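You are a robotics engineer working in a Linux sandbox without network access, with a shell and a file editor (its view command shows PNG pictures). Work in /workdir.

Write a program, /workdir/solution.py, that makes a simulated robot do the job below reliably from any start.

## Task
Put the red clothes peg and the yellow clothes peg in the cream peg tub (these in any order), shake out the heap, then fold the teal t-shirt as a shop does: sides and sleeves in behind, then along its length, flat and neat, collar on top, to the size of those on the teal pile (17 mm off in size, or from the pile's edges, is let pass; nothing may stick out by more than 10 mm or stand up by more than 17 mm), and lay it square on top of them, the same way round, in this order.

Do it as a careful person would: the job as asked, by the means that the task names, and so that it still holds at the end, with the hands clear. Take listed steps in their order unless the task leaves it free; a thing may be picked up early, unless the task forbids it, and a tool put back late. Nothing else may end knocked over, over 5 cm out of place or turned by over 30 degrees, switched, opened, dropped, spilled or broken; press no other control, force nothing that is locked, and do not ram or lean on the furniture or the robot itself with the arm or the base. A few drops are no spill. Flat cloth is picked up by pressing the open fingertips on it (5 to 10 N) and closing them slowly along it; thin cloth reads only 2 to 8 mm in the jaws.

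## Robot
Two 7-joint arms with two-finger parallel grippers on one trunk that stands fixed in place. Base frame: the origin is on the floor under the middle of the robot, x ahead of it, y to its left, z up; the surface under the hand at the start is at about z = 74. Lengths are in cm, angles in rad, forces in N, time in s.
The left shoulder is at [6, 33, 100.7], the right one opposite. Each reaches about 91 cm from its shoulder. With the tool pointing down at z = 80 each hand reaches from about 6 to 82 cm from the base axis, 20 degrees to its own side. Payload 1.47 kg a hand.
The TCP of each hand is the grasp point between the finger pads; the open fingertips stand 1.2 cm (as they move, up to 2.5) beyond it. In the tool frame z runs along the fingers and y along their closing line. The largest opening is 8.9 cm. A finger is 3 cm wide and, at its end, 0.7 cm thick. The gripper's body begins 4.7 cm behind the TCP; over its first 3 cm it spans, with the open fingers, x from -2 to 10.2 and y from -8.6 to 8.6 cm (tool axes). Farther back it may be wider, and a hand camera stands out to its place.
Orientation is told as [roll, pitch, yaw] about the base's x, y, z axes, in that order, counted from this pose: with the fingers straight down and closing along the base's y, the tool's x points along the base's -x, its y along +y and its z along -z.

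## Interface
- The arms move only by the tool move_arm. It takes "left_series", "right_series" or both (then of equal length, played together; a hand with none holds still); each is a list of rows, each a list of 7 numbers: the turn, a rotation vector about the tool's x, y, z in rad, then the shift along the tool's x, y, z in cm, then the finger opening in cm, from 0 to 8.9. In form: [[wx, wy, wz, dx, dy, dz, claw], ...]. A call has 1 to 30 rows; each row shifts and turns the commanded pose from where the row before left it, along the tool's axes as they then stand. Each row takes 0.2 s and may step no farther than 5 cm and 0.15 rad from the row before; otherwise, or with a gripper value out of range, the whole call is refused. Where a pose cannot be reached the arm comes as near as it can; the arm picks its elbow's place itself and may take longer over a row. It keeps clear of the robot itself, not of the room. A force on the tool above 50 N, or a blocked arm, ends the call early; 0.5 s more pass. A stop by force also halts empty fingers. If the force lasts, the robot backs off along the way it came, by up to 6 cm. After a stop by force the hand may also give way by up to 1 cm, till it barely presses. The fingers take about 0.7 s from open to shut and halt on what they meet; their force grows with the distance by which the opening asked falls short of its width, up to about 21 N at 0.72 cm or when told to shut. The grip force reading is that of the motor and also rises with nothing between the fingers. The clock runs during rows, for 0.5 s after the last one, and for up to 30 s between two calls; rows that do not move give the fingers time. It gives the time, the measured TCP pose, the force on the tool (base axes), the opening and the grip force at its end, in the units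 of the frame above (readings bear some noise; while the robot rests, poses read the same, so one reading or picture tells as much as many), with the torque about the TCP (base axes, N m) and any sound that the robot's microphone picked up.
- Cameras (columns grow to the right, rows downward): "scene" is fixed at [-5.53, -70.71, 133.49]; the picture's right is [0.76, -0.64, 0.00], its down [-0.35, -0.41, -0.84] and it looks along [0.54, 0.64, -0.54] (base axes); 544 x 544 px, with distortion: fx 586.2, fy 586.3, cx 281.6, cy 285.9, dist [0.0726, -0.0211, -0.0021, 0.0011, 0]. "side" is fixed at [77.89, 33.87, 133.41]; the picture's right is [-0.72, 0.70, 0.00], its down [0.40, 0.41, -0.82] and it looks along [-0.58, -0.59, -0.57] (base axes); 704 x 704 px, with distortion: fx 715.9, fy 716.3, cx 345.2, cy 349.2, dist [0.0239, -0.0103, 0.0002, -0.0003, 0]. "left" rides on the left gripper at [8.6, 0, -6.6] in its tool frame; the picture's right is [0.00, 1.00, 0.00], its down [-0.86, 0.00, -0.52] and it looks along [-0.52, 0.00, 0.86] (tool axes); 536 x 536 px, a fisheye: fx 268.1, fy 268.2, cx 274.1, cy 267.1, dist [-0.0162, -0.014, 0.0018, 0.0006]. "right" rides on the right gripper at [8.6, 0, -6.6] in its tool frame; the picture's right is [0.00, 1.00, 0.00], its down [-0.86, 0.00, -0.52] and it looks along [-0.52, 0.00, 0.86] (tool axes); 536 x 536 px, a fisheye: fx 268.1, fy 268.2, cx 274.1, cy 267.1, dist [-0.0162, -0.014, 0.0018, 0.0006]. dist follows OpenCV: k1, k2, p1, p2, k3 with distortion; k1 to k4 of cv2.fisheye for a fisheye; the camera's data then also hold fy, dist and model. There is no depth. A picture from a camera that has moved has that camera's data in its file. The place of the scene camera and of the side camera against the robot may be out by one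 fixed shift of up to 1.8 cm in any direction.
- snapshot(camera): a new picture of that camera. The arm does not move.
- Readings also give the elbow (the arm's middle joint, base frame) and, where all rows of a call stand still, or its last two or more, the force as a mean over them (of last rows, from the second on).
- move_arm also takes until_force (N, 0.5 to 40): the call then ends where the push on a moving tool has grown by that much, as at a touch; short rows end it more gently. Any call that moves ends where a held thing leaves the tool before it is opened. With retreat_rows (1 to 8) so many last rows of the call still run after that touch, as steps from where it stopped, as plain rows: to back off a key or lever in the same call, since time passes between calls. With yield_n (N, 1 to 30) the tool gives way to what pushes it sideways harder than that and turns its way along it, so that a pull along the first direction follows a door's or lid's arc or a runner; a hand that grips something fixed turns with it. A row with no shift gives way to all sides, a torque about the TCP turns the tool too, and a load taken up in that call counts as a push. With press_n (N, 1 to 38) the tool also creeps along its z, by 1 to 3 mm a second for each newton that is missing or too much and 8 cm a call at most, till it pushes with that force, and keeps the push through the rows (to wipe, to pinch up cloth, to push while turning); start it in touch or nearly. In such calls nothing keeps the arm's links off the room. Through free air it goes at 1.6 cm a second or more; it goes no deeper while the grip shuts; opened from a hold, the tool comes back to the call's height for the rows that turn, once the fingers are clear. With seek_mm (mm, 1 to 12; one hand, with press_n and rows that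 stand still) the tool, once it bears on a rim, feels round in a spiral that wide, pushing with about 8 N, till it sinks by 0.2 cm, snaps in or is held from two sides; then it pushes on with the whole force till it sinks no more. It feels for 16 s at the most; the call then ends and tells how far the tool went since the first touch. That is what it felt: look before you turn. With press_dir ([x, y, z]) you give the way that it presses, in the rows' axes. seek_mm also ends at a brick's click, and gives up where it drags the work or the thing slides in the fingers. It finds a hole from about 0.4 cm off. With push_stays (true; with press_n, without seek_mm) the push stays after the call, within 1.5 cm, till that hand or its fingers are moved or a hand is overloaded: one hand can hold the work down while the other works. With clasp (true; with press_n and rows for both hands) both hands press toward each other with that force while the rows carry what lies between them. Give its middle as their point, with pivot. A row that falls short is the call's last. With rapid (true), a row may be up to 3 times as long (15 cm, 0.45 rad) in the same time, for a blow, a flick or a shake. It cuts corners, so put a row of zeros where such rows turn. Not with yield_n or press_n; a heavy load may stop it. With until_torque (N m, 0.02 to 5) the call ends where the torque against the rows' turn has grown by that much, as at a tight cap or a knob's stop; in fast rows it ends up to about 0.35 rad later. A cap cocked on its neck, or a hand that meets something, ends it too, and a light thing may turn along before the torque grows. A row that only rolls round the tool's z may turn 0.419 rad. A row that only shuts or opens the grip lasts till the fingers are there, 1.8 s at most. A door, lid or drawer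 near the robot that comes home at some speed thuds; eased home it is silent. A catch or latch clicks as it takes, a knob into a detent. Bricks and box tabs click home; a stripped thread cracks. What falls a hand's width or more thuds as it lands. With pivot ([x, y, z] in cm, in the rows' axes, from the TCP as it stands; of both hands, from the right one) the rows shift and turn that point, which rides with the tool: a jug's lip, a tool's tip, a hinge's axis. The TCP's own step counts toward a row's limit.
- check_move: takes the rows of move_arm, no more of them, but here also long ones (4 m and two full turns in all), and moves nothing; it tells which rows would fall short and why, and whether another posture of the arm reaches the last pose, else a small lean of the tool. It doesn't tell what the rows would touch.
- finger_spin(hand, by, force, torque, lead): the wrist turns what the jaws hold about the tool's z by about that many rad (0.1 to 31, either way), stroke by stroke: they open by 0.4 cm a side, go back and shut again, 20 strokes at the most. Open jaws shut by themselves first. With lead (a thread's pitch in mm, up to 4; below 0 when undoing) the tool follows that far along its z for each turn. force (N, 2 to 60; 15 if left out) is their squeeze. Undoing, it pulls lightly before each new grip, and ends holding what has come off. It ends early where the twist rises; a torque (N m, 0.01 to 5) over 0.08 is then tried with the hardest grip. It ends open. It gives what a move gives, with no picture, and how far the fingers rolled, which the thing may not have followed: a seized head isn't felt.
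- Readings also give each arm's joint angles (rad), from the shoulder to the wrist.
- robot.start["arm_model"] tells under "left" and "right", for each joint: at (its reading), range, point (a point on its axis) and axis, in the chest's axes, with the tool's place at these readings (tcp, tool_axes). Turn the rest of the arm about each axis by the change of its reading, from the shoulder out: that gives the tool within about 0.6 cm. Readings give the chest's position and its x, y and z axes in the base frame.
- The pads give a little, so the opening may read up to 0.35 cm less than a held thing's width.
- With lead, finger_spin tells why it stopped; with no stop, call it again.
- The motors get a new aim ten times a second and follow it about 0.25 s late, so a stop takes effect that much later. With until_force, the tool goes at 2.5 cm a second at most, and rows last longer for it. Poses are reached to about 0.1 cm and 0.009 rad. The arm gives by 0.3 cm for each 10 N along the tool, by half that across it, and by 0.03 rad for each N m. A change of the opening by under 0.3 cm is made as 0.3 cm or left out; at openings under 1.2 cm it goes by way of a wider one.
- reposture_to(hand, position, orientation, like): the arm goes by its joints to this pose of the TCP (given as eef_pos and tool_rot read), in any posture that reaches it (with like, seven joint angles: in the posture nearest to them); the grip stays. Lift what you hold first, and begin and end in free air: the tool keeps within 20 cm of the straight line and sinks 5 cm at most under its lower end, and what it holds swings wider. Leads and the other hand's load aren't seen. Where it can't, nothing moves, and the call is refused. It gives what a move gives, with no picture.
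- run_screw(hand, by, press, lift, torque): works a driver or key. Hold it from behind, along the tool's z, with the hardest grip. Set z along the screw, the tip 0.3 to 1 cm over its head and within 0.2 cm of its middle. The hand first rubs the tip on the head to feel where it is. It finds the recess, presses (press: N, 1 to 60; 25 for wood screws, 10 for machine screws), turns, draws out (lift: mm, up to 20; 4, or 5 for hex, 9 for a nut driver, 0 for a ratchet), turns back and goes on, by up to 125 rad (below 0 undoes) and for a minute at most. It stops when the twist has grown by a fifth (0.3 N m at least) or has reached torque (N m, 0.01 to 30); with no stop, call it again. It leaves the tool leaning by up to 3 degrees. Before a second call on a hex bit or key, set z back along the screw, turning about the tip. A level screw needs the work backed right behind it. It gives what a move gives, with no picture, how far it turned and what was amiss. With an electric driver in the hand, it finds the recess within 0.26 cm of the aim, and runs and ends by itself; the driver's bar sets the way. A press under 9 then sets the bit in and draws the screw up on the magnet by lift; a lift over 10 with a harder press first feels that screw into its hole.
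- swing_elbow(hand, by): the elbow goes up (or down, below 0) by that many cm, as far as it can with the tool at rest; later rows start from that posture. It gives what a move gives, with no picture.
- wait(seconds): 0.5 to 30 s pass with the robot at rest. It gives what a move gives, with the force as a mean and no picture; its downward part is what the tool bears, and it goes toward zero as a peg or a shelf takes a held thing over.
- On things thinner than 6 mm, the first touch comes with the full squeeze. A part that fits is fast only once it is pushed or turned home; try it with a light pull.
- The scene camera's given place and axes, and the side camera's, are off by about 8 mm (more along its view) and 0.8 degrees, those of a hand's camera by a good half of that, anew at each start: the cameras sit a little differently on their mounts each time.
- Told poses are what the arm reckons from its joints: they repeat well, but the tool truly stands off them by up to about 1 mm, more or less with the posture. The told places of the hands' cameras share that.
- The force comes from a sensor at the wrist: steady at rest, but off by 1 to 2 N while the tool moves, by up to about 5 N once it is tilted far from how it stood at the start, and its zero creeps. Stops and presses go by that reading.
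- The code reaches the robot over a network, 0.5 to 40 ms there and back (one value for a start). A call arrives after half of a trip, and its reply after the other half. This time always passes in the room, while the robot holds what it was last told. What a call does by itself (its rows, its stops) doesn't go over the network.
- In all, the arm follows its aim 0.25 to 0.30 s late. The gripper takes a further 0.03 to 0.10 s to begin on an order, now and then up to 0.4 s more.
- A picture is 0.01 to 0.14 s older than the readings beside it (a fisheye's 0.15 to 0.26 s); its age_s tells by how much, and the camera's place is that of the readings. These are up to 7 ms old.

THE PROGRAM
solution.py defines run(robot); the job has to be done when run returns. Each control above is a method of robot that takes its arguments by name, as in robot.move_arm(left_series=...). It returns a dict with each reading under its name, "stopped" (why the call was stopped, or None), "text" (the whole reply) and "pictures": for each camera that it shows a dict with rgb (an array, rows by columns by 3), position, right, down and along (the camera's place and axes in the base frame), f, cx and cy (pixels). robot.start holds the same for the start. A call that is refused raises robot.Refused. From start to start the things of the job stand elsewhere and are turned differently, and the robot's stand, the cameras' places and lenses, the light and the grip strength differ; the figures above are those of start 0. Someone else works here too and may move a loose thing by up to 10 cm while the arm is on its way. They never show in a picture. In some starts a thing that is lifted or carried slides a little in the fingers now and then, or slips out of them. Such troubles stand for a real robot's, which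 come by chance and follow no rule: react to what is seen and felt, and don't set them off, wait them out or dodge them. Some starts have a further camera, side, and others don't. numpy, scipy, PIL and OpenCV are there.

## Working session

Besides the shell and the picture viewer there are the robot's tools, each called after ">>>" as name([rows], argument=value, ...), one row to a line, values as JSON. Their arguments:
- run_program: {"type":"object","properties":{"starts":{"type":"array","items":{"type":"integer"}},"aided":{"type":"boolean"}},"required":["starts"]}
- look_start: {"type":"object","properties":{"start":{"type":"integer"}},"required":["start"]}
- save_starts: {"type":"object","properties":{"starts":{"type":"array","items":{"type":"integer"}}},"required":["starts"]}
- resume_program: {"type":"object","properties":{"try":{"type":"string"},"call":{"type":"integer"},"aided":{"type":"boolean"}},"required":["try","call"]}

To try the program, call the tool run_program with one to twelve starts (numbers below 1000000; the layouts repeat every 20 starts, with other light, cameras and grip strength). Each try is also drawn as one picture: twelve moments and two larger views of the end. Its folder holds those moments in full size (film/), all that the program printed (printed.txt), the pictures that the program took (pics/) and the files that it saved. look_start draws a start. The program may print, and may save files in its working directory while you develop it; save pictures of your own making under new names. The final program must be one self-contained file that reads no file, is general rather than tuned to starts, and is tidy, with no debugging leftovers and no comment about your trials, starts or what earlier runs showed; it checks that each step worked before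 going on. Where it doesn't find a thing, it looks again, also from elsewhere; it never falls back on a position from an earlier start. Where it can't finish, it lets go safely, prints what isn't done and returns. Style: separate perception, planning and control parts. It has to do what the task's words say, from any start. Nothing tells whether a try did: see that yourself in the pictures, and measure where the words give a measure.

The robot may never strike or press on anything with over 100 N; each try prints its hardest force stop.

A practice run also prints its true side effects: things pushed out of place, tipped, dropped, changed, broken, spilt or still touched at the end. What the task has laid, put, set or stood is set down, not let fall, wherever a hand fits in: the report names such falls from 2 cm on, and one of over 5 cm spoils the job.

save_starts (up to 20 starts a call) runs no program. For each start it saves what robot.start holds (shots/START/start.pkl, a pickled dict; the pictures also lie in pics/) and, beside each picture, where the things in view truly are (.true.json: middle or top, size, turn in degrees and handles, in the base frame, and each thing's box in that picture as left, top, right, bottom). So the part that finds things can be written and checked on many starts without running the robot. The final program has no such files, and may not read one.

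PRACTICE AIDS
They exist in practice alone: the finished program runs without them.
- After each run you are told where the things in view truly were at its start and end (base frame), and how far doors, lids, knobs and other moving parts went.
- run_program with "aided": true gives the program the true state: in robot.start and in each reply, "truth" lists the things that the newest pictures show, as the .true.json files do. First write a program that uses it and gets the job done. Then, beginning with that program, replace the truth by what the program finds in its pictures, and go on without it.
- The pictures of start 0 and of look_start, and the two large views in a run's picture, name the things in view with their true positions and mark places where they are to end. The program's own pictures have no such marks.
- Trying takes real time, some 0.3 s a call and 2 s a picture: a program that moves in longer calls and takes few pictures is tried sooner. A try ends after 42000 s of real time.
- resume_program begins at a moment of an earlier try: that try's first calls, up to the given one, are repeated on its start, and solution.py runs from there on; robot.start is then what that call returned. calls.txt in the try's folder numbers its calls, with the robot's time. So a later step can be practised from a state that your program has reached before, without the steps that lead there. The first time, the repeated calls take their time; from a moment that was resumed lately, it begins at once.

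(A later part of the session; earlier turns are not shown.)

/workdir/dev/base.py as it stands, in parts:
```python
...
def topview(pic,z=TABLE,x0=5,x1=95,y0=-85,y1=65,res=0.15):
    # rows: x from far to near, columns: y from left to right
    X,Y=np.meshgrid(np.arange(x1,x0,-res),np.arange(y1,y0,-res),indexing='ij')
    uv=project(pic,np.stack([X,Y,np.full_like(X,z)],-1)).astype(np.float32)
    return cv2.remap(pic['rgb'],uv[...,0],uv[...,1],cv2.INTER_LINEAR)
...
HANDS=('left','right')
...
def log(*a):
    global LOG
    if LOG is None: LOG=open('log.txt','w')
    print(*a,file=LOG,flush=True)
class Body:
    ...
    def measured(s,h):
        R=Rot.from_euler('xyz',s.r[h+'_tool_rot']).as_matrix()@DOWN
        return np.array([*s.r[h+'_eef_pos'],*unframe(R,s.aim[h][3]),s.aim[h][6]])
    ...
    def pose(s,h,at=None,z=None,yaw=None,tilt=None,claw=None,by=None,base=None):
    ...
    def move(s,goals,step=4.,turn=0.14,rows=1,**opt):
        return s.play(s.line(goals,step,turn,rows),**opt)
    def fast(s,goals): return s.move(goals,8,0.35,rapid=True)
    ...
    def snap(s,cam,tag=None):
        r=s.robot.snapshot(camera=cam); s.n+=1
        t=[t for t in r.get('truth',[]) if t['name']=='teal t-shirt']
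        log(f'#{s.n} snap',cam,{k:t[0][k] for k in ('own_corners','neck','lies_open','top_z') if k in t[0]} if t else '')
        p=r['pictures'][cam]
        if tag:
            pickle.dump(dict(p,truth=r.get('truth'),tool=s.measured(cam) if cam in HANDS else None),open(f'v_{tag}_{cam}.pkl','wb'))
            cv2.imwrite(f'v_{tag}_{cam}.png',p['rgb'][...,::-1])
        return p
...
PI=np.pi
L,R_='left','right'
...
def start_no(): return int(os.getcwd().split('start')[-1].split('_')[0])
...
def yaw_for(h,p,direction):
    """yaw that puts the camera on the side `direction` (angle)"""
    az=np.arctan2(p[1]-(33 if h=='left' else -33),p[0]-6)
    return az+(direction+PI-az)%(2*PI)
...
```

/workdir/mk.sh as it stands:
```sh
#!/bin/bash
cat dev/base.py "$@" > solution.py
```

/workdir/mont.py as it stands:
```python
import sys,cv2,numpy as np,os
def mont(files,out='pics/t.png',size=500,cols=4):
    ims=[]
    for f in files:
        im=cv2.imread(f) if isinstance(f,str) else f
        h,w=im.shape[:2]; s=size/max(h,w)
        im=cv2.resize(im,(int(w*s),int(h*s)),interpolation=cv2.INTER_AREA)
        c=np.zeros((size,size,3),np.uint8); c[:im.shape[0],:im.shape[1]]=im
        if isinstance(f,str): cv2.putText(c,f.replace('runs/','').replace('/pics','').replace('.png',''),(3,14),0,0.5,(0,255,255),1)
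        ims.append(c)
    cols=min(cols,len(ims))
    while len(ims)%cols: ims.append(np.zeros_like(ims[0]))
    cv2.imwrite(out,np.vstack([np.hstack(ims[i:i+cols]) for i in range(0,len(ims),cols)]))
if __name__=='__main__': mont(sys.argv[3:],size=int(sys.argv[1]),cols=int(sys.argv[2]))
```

```bash
cd /workdir; cat > tv.py <<'E'
import sys; sys.path.insert(0,'dev')
from base import *
from mont import mont
import glob
def tv(f,res=0.16,box=(10,80,-40,35),z=74.3,truth=True):
    p=pickle.load(open(f,'rb'))
    x0,x1,y0,y1=box
    im=topview(p,z,x0,x1,y0,y1,res)[...,::-1].copy()
    for t in (p.get('truth') or []) if truth else []:
        if t['name']=='teal t-shirt' and 'own_corners' in t:
            for q,c in zip(t['own_corners']+[t['neck']],[(0,0,255),(0,0,255),(255,0,255),(255,0,255),(255,255,255)]):
                cv2.circle(im,(int((y1-q[1])/res),int((x1-q[0])/res)),3,c,1)
    cv2.putText(im,f.replace('runs/','').replace('.pkl',''),(3,14),0,0.5,(0,255,255),1)
    return im
if __name__=='__main__':
    mont([tv(f) for f in sys.argv[3:]],size=int(sys.argv[1]),cols=int(sys.argv[2]))
E
python3 tv.py 480 4 runs/004_start{0,1,4,5,7,15,8,9,10,13,14,16}/v_f_left.pkl; for i in 0 1 4 5 7 15 8 9 10 13 14 16; do echo == $i $(head -1 runs/004_start$i/log.txt); grep -E '^#(6|9|10) ' runs/004_start$i/log.txt | sed -E 's/err=.*F=/F=/; s/\{.*//' | cut -c1-120; done
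```

```text
== 0 variant 3 0 0
#6 t=12.5 rt=505 n=7 l [39.75, 6.66, 77.31, 5.39, -0.01, -0.0] F=[-0.7, -0.6, 7.0] gap=0.59 g=17.4 
#6 t=12.5 rt=505 n=7 r [48.12, -8.73, 76.89, 1.91, 0.01, 0.01] F=[-1.8, -0.6, 7.0] gap=0.66 g=2.0 
#9 t=14.9 rt=117 n=9 l [45.09, 17.0, 115.67, 4.71, -0.0, 0.0] F=[0.6, -0.5, -1.3] gap=0.35 g=11.4 
#9 t=14.9 rt=117 n=9 r [44.62, -22.79, 115.71, 1.57, 0.0, -0.0] F=[0.2, 0.9, -0.3] gap=0.24 g=20.9 
#10 t=16.7 rt=78 n=21 l [45.07, 18.8, 115.86, 4.71, -0.01, -0.0] F=[0.2, -3.5, -0.6] gap=0.32 g=20.7 
#10 t=16.7 rt=78 n=21 r [44.7, -24.64, 115.85, 1.57, 0.0, -0.0] F=[0.4, 3.7, -0.4] gap=0.24 g=20.8 
== 1 variant 4.5 1 1
#6 t=9.4 rt=267 n=7 l [39.73, 6.71, 77.28, 5.38, -0.0, -0.01] F=[-0.9, -1.5, 7.2] gap=0.84 g=18.3 
#6 t=9.4 rt=267 n=7 r [48.24, -8.69, 76.9, 1.91, 0.01, -0.0] F=[0.0, 0.7, 7.6] gap=0.39 g=28.3 
#9 t=11.9 rt=147 n=9 l [45.0, 16.66, 115.67, 4.71, -0.01, -0.0] F=[0.2, -7.3, -0.9] gap=0.63 g=12.8 
#9 t=11.9 rt=147 n=9 r [44.9, -22.46, 115.6, 1.58, 0.0, 0.0] F=[-0.2, 7.0, -0.5] gap=0.39 g=28.2 
#10 t=13.4 rt=79 n=21 l [45.05, 17.79, 115.84, 4.71, -0.01, -0.0] F=[0.0, -0.1, 0.1] gap=0.0 g=22.7 
#10 t=13.4 rt=79 n=21 r [44.91, -23.54, 115.72, 1.58, 0.0, 0.0] F=[-0.1, -0.6, -0.6] gap=0.36 g=28.0 
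== 4 variant 6 2 0
#6 t=13.8 rt=685 n=7 l [39.79, 6.64, 77.18, 5.38, -0.01, 0.0] F=[-1.3, -1.4, 6.8] gap=0.81 g=26.5 
#6 t=13.8 rt=685 n=7 r [48.08, -8.66, 76.85, 1.91, 0.0, -0.0] F=[-1.4, -0.9, 6.8] gap=0.72 g=11.0 
#9 t=16.3 rt=153 n=9 l [44.69, 16.6, 115.74, 4.71, -0.01, -0.0] F=[0.4, -8.8, -0.5] gap=0.67 g=23.5 
#9 t=16.3 rt=153 n=9 r [44.91, -22.49, 115.59, 1.58, 0.01, -0.0] F=[0.2, 8.4, -0.8] gap=0.64 g=9.0 
#10 t=18.6 rt=98 n=21 l [44.75, 21.44, 115.73, 4.72, 0.0, 0.0] F=[0.0, 0.3, -0.5] gap=0.67 g=23.4 
#10 t=18.6 rt=98 n=21 r [44.9, -27.51, 115.73, 1.56, 0.0, -0.0] F=[0.2, -0.1, 0.1] gap=0.0 g=23.0 
== 5 variant 3 1 1
#6 t=14.2 rt=469 n=7 l [39.67, 6.7, 77.29, 5.38, 0.0, -0.0] F=[-1.4, -0.9, 7.2] gap=0.8 g=8.3 
#6 t=14.2 rt=469 n=7 r [48.15, -8.81, 76.71, 1.91, 0.0, -0.0] F=[-1.1, -0.7, 6.6] gap=0.23 g=24.0 
#9 t=17.5 rt=116 n=9 l [45.08, 17.13, 115.73, 4.72, 0.0, 0.0] F=[0.0, -0.4, -0.4] gap=0.23 g=28.3 
#9 t=17.5 rt=116 n=9 r [45.0, -22.78, 115.71, 1.57, -0.0, 0.0] F=[-0.2, 0.2, -0.4] gap=0.19 g=23.9 
#10 t=20.3 rt=81 n=21 l [45.04, 21.36, 115.8, 4.72, -0.0, -0.0] F=[-0.1, -3.4, -0.2] gap=0.23 g=28.0 
#10 t=20.3 rt=81 n=21 r [44.96, -27.05, 115.81, 1.57, 0.0, 0.0] F=[0.0, 3.7, -0.3] gap=0.19 g=23.8 
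== 7 variant 4.5 2 0
#6 t=9.7 rt=297 n=7 l [39.69, 6.66, 77.26, 5.39, -0.0, -0.0] F=[-1.4, -0.8, 7.5] gap=0.81 g=19.6 
#6 t=9.7 rt=297 n=7 r [48.2, -8.73, 76.91, 1.91, 0.0, -0.0] F=[0.8, 0.8, 5.9] gap=0.44 g=20.7 
#9 t=12.2 rt=146 n=9 l [44.98, 16.84, 115.64, 4.71, -0.0, 0.0] F=[0.5, -5.4, -0.8] gap=0.64 g=16.4 
#9 t=12.2 rt=146 n=9 r [45.0, -22.62, 115.68, 1.58, 0.0, 0.0] F=[-0.2, 5.7, -0.6] gap=0.37 g=21.5 
#10 t=13.5 rt=60 n=21 l [44.93, 17.29, 115.79, 4.71, -0.01, 0.0] F=[0.3, -6.6, -0.2] gap=0.6 g=15.2 
#10 t=13.5 rt=60 n=21 r [44.97, -23.07, 115.72, 1.58, 0.0, 0.0] F=[0.0, 6.2, -0.2] gap=0.37 g=20.9 
== 15 variant 6 0 1
#6 t=13.4 rt=569 n=7 l [39.74, 6.64, 77.2, 5.38, -0.01, -0.0] F=[-0.6, -1.8, 7.5] gap=0.83 g=24.5 
#6 t=13.4 rt=569 n=7 r [48.22, -8.67, 76.87, 1.91, 0.01, 0.0] F=[-1.2, 0.9, 6.8] gap=0.65 g=14.6 
#9 t=15.8 rt=157 n=9 l [44.95, 16.45, 115.73, 4.71, -0.0, 0.0] F=[0.0, -7.5, -0.6] gap=0.72 g=21.2 
#9 t=15.8 rt=157 n=9 r [44.73, -22.33, 115.73, 1.58, 0.01, -0.0] F=[0.6, 7.0, -0.6] gap=0.65 g=14.4 
#10 t=17.2 rt=60 n=21 l [44.86, 16.74, 115.92, 4.71, -0.01, -0.0] F=[-0.2, -7.4, -0.2] gap=0.72 g=21.1 
#10 t=17.2 rt=60 n=21 r [44.71, -22.55, 115.76, 1.58, 0.01, 0.0] F=[0.0, 7.4, -0.2] gap=0.65 g=14.0 
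== 8 variant 3 2 0
#6 t=13.5 rt=529 n=7 l [40.19, 6.7, 76.88, 5.06, -0.0, -0.01] F=[2.3, 0.1, 6.8] gap=0.52 g=3.1 
#6 t=13.5 rt=529 n=7 r [48.49, -8.81, 77.28, 2.24, 0.0, -0.01] F=[1.4, 1.0, 7.2] gap=0.88 g=6.1 
#9 t=15.8 rt=97 n=9 l [44.08, 14.76, 108.2, 4.79, 0.0, 0.0] F=[0.0, 0.0, -0.9] gap=0.28 g=21.2 
#9 t=15.8 rt=97 n=9 r [45.97, -19.94, 108.31, 1.72, -0.0, -0.0] F=[0.1, -0.3, -0.2] gap=0.0 g=12.7 
#10 t=21.4 rt=176 n=21 l [43.99, 24.64, 108.21, 4.79, 0.0, -0.0] F=[0.2, 0.1, -0.6] gap=0.28 g=20.8 
#10 t=21.4 rt=176 n=21 r [45.98, -29.77, 108.38, 1.72, -0.0, -0.0] F=[0.2, 0.2, -0.3] gap=0.0 g=12.8 
== 9 variant 4.5 0 1
#6 t=9.7 rt=246 n=7 l [40.01, 6.63, 76.89, 5.05, -0.0, -0.01] F=[-0.2, 0.2, 7.5] gap=0.48 g=13.3 
#6 t=9.7 rt=246 n=7 r [48.53, -8.72, 77.19, 2.25, 0.01, -0.01] F=[1.2, 0.9, 7.7] gap=0.7 g=14.9 
#9 t=12.4 rt=157 n=9 l [45.03, 16.61, 115.74, 4.71, -0.01, 0.0] F=[0.0, -8.8, -0.3] gap=0.38 g=21.9 
#9 t=12.4 rt=157 n=9 r [45.19, -22.46, 115.71, 1.58, 0.01, -0.0] F=[-0.2, 8.8, -0.1] gap=0.48 g=21.8 
#10 t=13.7 rt=62 n=21 l [44.99, 16.85, 115.74, 4.7, -0.01, 0.0] F=[-0.1, -7.2, 0.1] gap=0.38 g=21.6 
#10 t=13.7 rt=62 n=21 r [45.14, -22.67, 115.69, 1.59, 0.01, 0.0] F=[-0.3, 7.4, -0.3] gap=0.48 g=21.8 
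== 10 variant 6 1 0
#6 t=13.6 rt=644 n=7 l [40.14, 6.69, 76.88, 5.06, -0.01, -0.01] F=[0.3, -0.5, 6.6] gap=0.76 g=7.9 
#6 t=13.6 rt=644 n=7 r [48.46, -8.67, 77.2, 2.25, 0.0, -0.01] F=[0.5, 0.6, 6.7] gap=0.76 g=24.3 
#9 t=16.6 rt=163 n=9 l [45.05, 16.51, 115.75, 4.71, -0.01, -0.0] F=[-0.4, -4.1, -0.5] gap=0.32 g=27.9 
#9 t=16.6 rt=163 n=9 r [45.08, -22.86, 115.72, 1.58, -0.0, 0.0] F=[0.0, 3.7, -0.6] gap=0.72 g=23.1 
#10 t=18.8 rt=82 n=21 l [45.07, 19.39, 115.69, 4.7, -0.01, -0.0] F=[-0.6, -3.8, -0.7] gap=0.32 g=27.9 
#10 t=18.8 rt=82 n=21 r [45.09, -25.8, 115.76, 1.58, 0.0, 0.0] F=[0.0, 3.6, -0.4] gap=0.68 g=21.4 
== 13 variant 3 1 1
#6 t=14.4 rt=519 n=7 l [40.13, 1.65, 76.86, 5.06, -0.0, -0.01] F=[1.4, 1.1, 6.5] gap=0.28 g=20.6 
#6 t=14.4 rt=519 n=7 r [48.64, -13.88, 77.17, 2.24, 0.01, -0.01] F=[1.0, 1.4, 7.1] gap=0.88 g=4.6 
#9 t=17.1 rt=134 n=9 l [45.03, 16.61, 115.61, 4.7, -0.01, 0.0] F=[0.1, -6.9, 0.0] gap=0.2 g=18.7 
#9 t=17.1 rt=134 n=9 r [45.07, -22.38, 115.75, 1.58, 0.0, 0.0] F=[0.0, 7.3, -0.6] gap=0.48 g=24.1 
#10 t=18.5 rt=60 n=21 l [44.94, 16.98, 115.65, 4.7, -0.01, -0.0] F=[-0.2, -7.7, -0.3] gap=0.24 g=18.3 
#10 t=18.5 rt=60 n=21 r [44.98, -22.75, 115.71, 1.58, 0.01, 0.0] F=[-0.3, 7.5, -0.8] gap=0.44 g=24.7 
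== 14 variant 4.5 2 0
#6 t=14.7 rt=588 n=7 l [40.04, 6.64, 76.91, 5.06, -0.01, -0.01] F=[-0.4, -0.9, 7.3] gap=0.43 g=27.9 
#6 t=14.7 rt=588 n=7 r [48.6, -8.67, 77.27, 2.24, 0.01, -0.01] F=[0.6, 1.6, 6.9] gap=0.84 g=14.0 
#9 t=17.3 rt=168 n=9 l [44.95, 16.53, 115.73, 4.71, -0.0, 0.0] F=[0.1, -6.9, -0.6] gap=0.4 g=27.6 
#9 t=17.3 rt=168 n=9 r [45.03, -22.52, 115.69, 1.57, 0.01, 0.0] F=[-0.3, 6.2, 0.1] gap=0.65 g=8.8 
#10 t=18.7 rt=56 n=21 l [45.11, 18.82, 115.68, 4.71, 0.0, -0.0] F=[-0.3, -0.1, -1.0] gap=0.4 g=27.9 
#10 t=18.7 rt=56 n=21 r [45.01, -24.9, 115.69, 1.57, 0.0, 0.0] F=[-0.2, 0.0, 0.0] gap=0.0 g=23.5 
== 16 variant 6 0 1
#6 t=13.6 rt=618 n=7 l [40.04, 6.69, 76.94, 5.06, -0.0, -0.01] F=[1.4, 0.0, 6.0] gap=0.75 g=6.5 
#6 t=13.6 rt=618 n=7 r [48.55, -8.66, 77.22, 2.25, 0.01, -0.01] F=[0.3, 1.7, 7.1] gap=0.88 g=24.9 
#9 t=16.1 rt=152 n=9 l [45.08, 16.66, 115.81, 4.7, -0.0, 0.0] F=[0.3, -6.0, -0.1] gap=0.33 g=24.9 
#9 t=16.1 rt=152 n=9 r [45.19, -22.61, 115.64, 1.58, 0.0, 0.0] F=[0.0, 6.1, -0.9] gap=0.75 g=23.4 
#10 t=17.7 rt=63 n=21 l [45.13, 17.99, 115.8, 4.7, -0.01, 0.0] F=[-0.1, -1.1, -0.3] gap=0.33 g=24.5 
#10 t=17.7 rt=63 n=21 r [45.21, -23.87, 115.67, 1.58, 0.01, 0.0] F=[0.0, 1.1, -0.6] gap=0.72 g=22.3 
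```

View /workdir/pics/t.png

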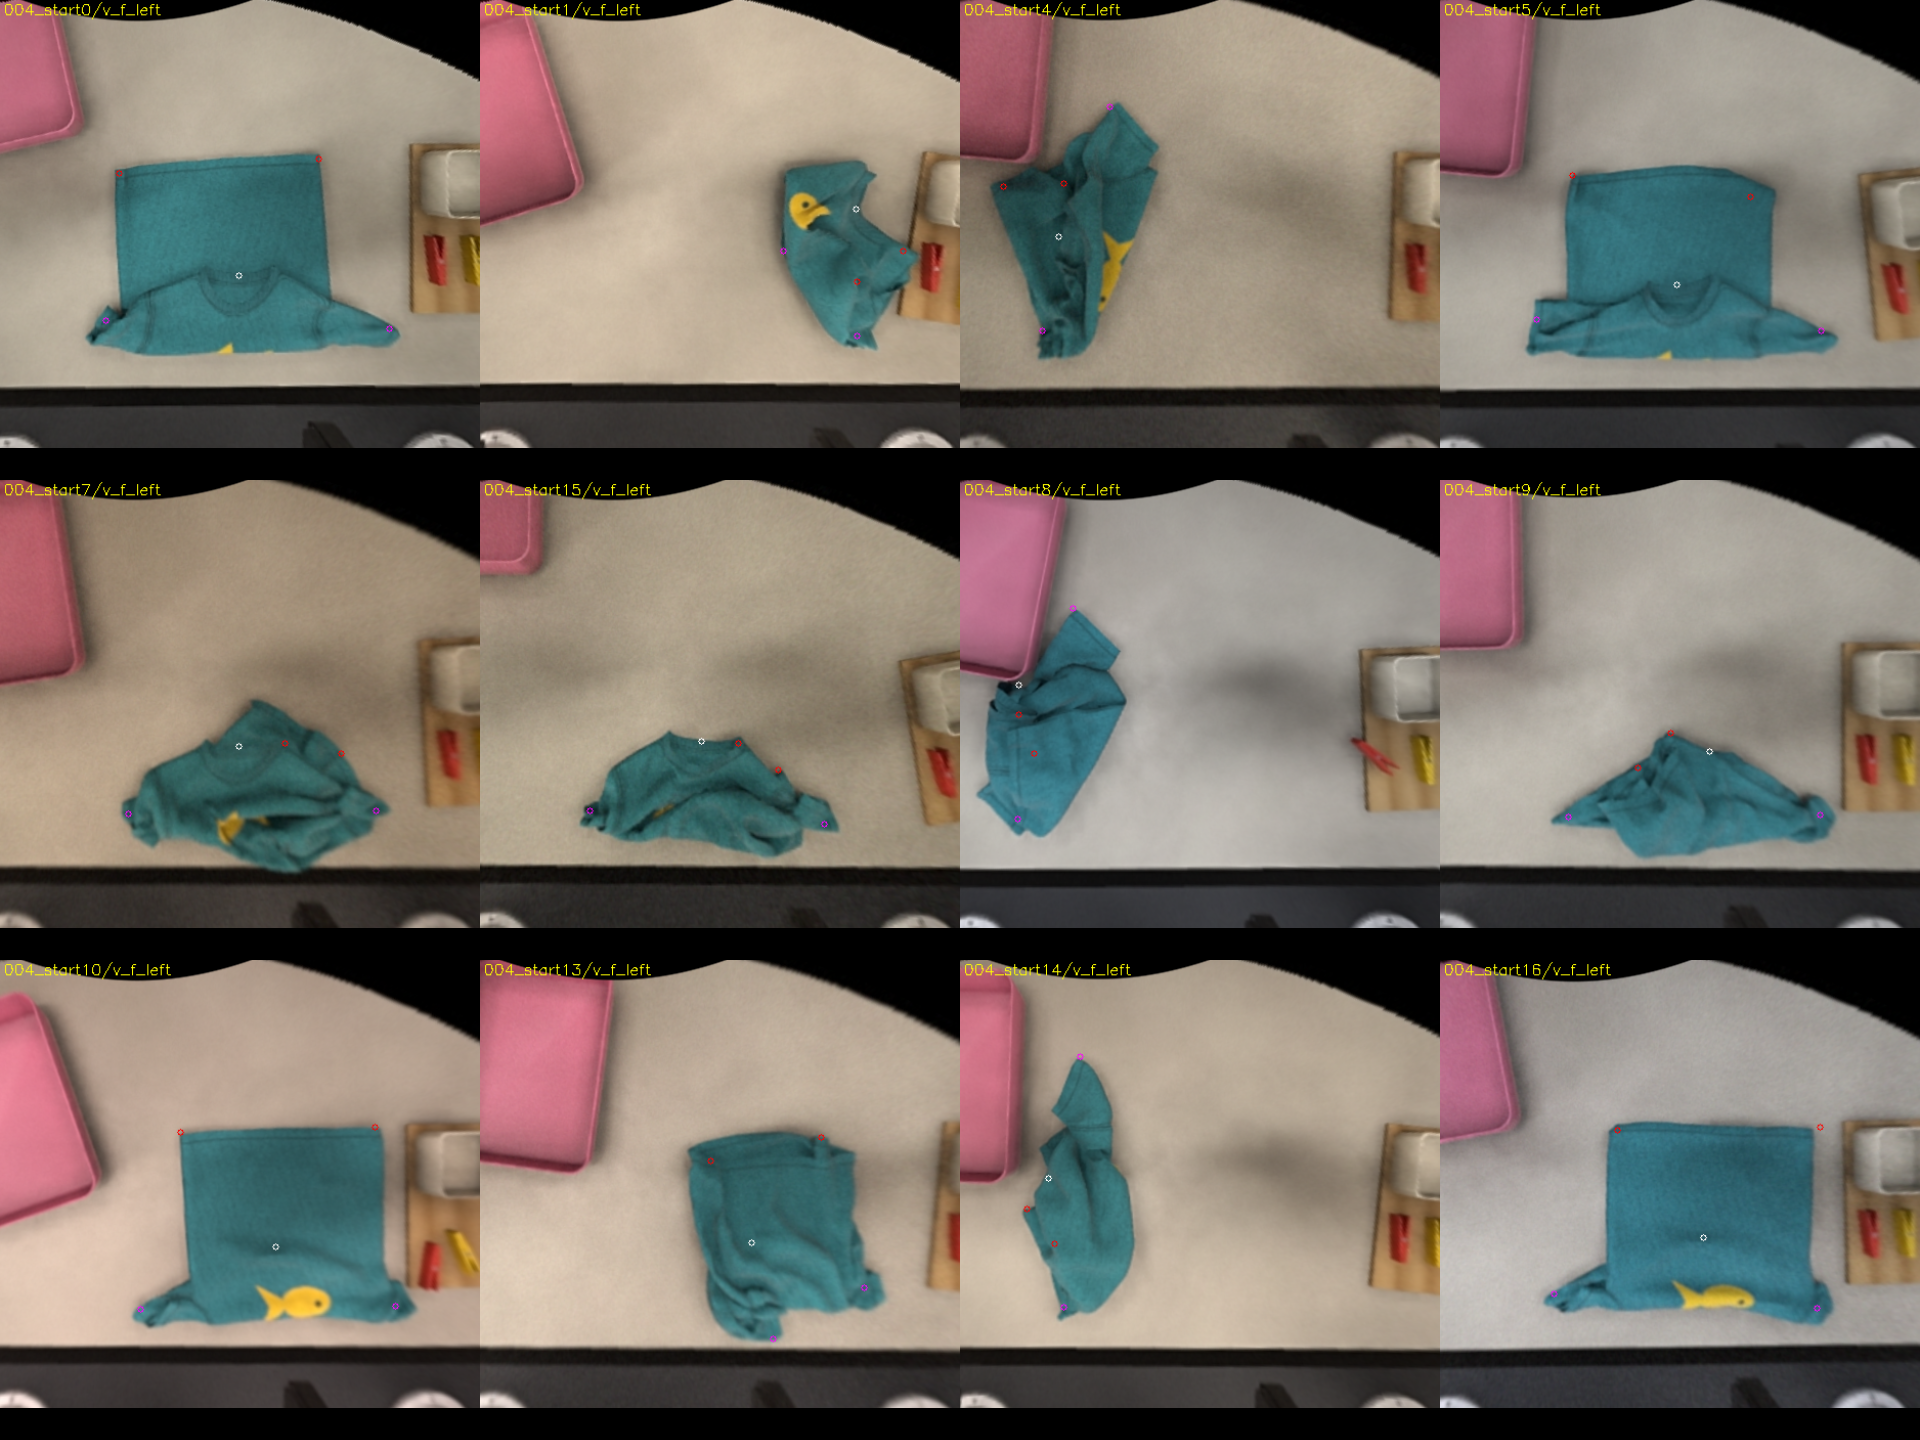

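```bash
cd /workdir; python3 - <<'E'
from tv import *
ims=[tv('runs/004_start0/v_f_left.pkl',0.075,(15,62,-28,24)),tv('runs/004_start5/v_f_right.pkl',0.075,(15,62,-28,24)),tv('runs/004_start0/v_a_right.pkl',0.05,(28,62,-17,17))]
mont(ims+['runs/004_start0/v_d_side.png','runs/004_start0/v_b_right.png','runs/004_start0/v_d_right.png'],size=660,cols=3)
E
```

```text
(no output)
```

View /workdir/pics/t.png

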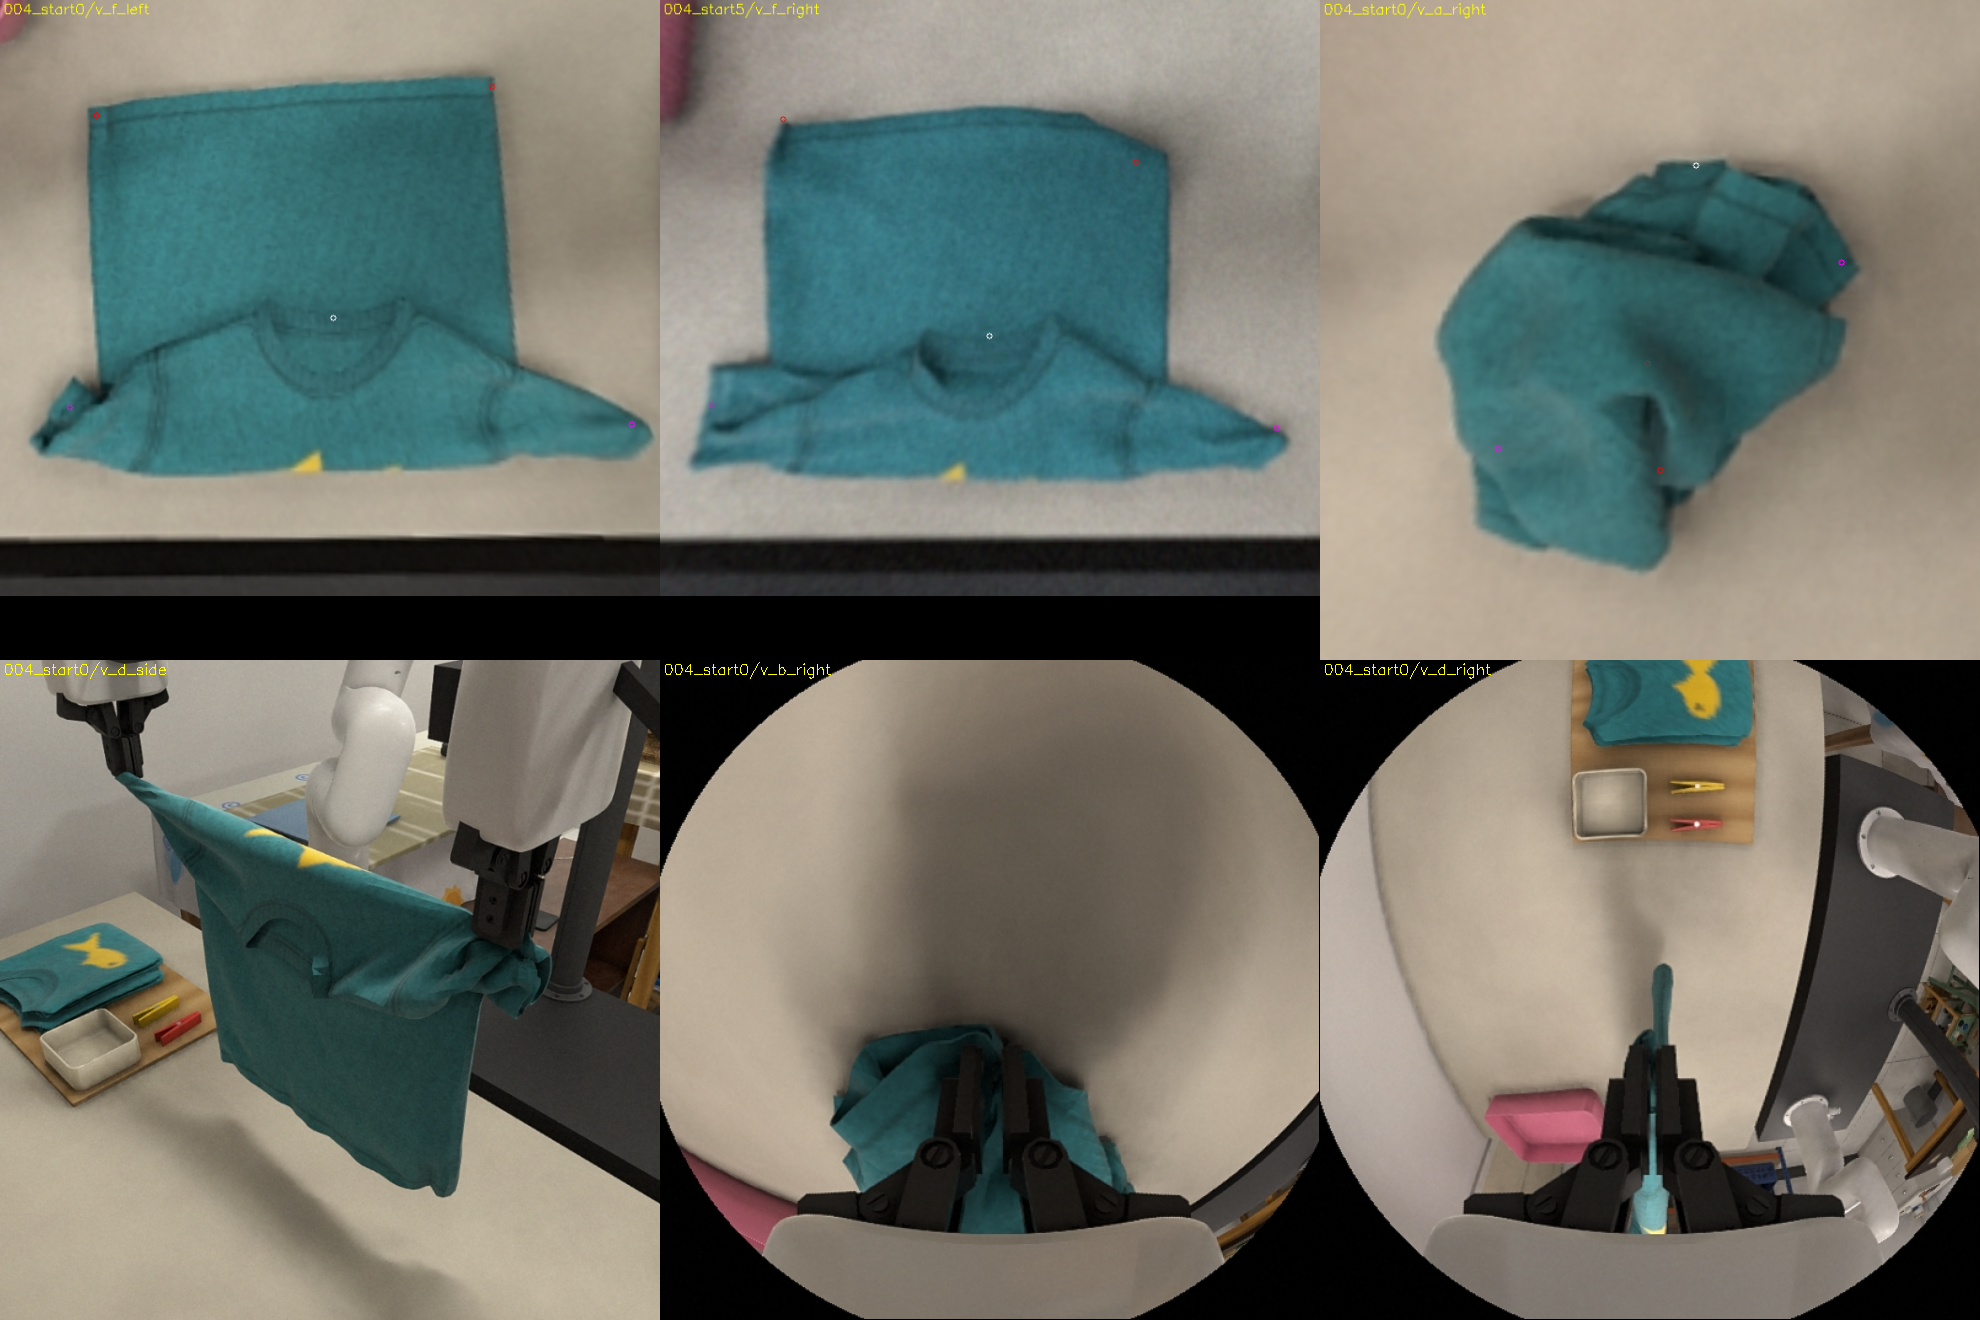

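```bash
cd /workdir
cat > dev/e3.py <<'E'
def run(robot):
    b=Body(robot); k=start_no()
    Z=88
    def go(tag,P,cam,tilt=0,fast=False):
        d=np.array(P[L])[:2]-np.array(P[R_])[:2]; d=d/np.linalg.norm(d)
        g={}
        for h,s in ((L,1),(R_,-1)):
            t=np.cross([0,0,-1],[*(-s*d),0])[:2]*tilt
            y=yaw_for(h,P[h],np.arctan2(*(s*d*cam[h])[::-1]))
            if not fast: y=b.aim[h][3]+(y-b.aim[h][3]+PI)%(2*PI)-PI
            g[h]=b.pose(h,at=P[h],yaw=y,tilt=t,claw=3.5)
        t0=b.r['time']
        b.fast(g) if fast else b.move(g)
        log('>>',tag,'dt',round(b.r['time']-t0,1),[(np.round(np.linalg.norm(b.measured(h)[:3]-g[h][:3]),1),np.round(np.abs(b.measured(h)[3:6]-g[h][3:6]).max(),2),b.r[h+'_elbow']) for h in HANDS],b.r['stopped'])
    out={L:1,R_:1}
    b.fast({L:b.pose(L,at=[40,20,100]),R_:b.pose(R_,at=[40,-25,100])})
    if k<8:
        opt=1 if k%2==0 else -1; th=[0,0.35][k//2%2]*opt; tilt=[0,0.21][k//4]
        u=np.array([np.cos(th),-np.sin(th)]); v=np.array([-np.sin(th),-np.cos(th)]); c=np.array([45,-6.])
        for i,(s,dz) in enumerate([(-20,0),(-10,12),(0,18),(10,12),(15,6),(20,0)]):
            m=c+v*s
            if i==0: go('pre',{L:[*(m-u*7*opt+[0,12]),Z],R_:[*(m+u*7*opt-[0,12]),Z]},out,tilt,True)
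            go(s,{L:[*(m-u*7*opt),Z+dz],R_:[*(m+u*7*opt),Z+dz]},out,tilt)
    elif k<11:
        s=[1,-1,1][k-8]; far=[L,R_,R_][k-8]; near=L if far==R_ else R_; c=-5
        for i,(a,e,dz) in enumerate([(14,22,0),(9.5,9.5,12),(4,-4,0)]):
            go(i,{far:[63,c+s*a,Z+dz/3],near:[32,c+s*e,Z+dz]},out,0,i==0)
    else:
        for i,d in enumerate([20,14,12,10,8,6]): go(d,{L:[45,d/2,Z],R_:[45,-d/2,Z]},out,0,i==0)
    b.snap('side','a')
E
./mk.sh dev/e3.py
```

```text
(no output)
```

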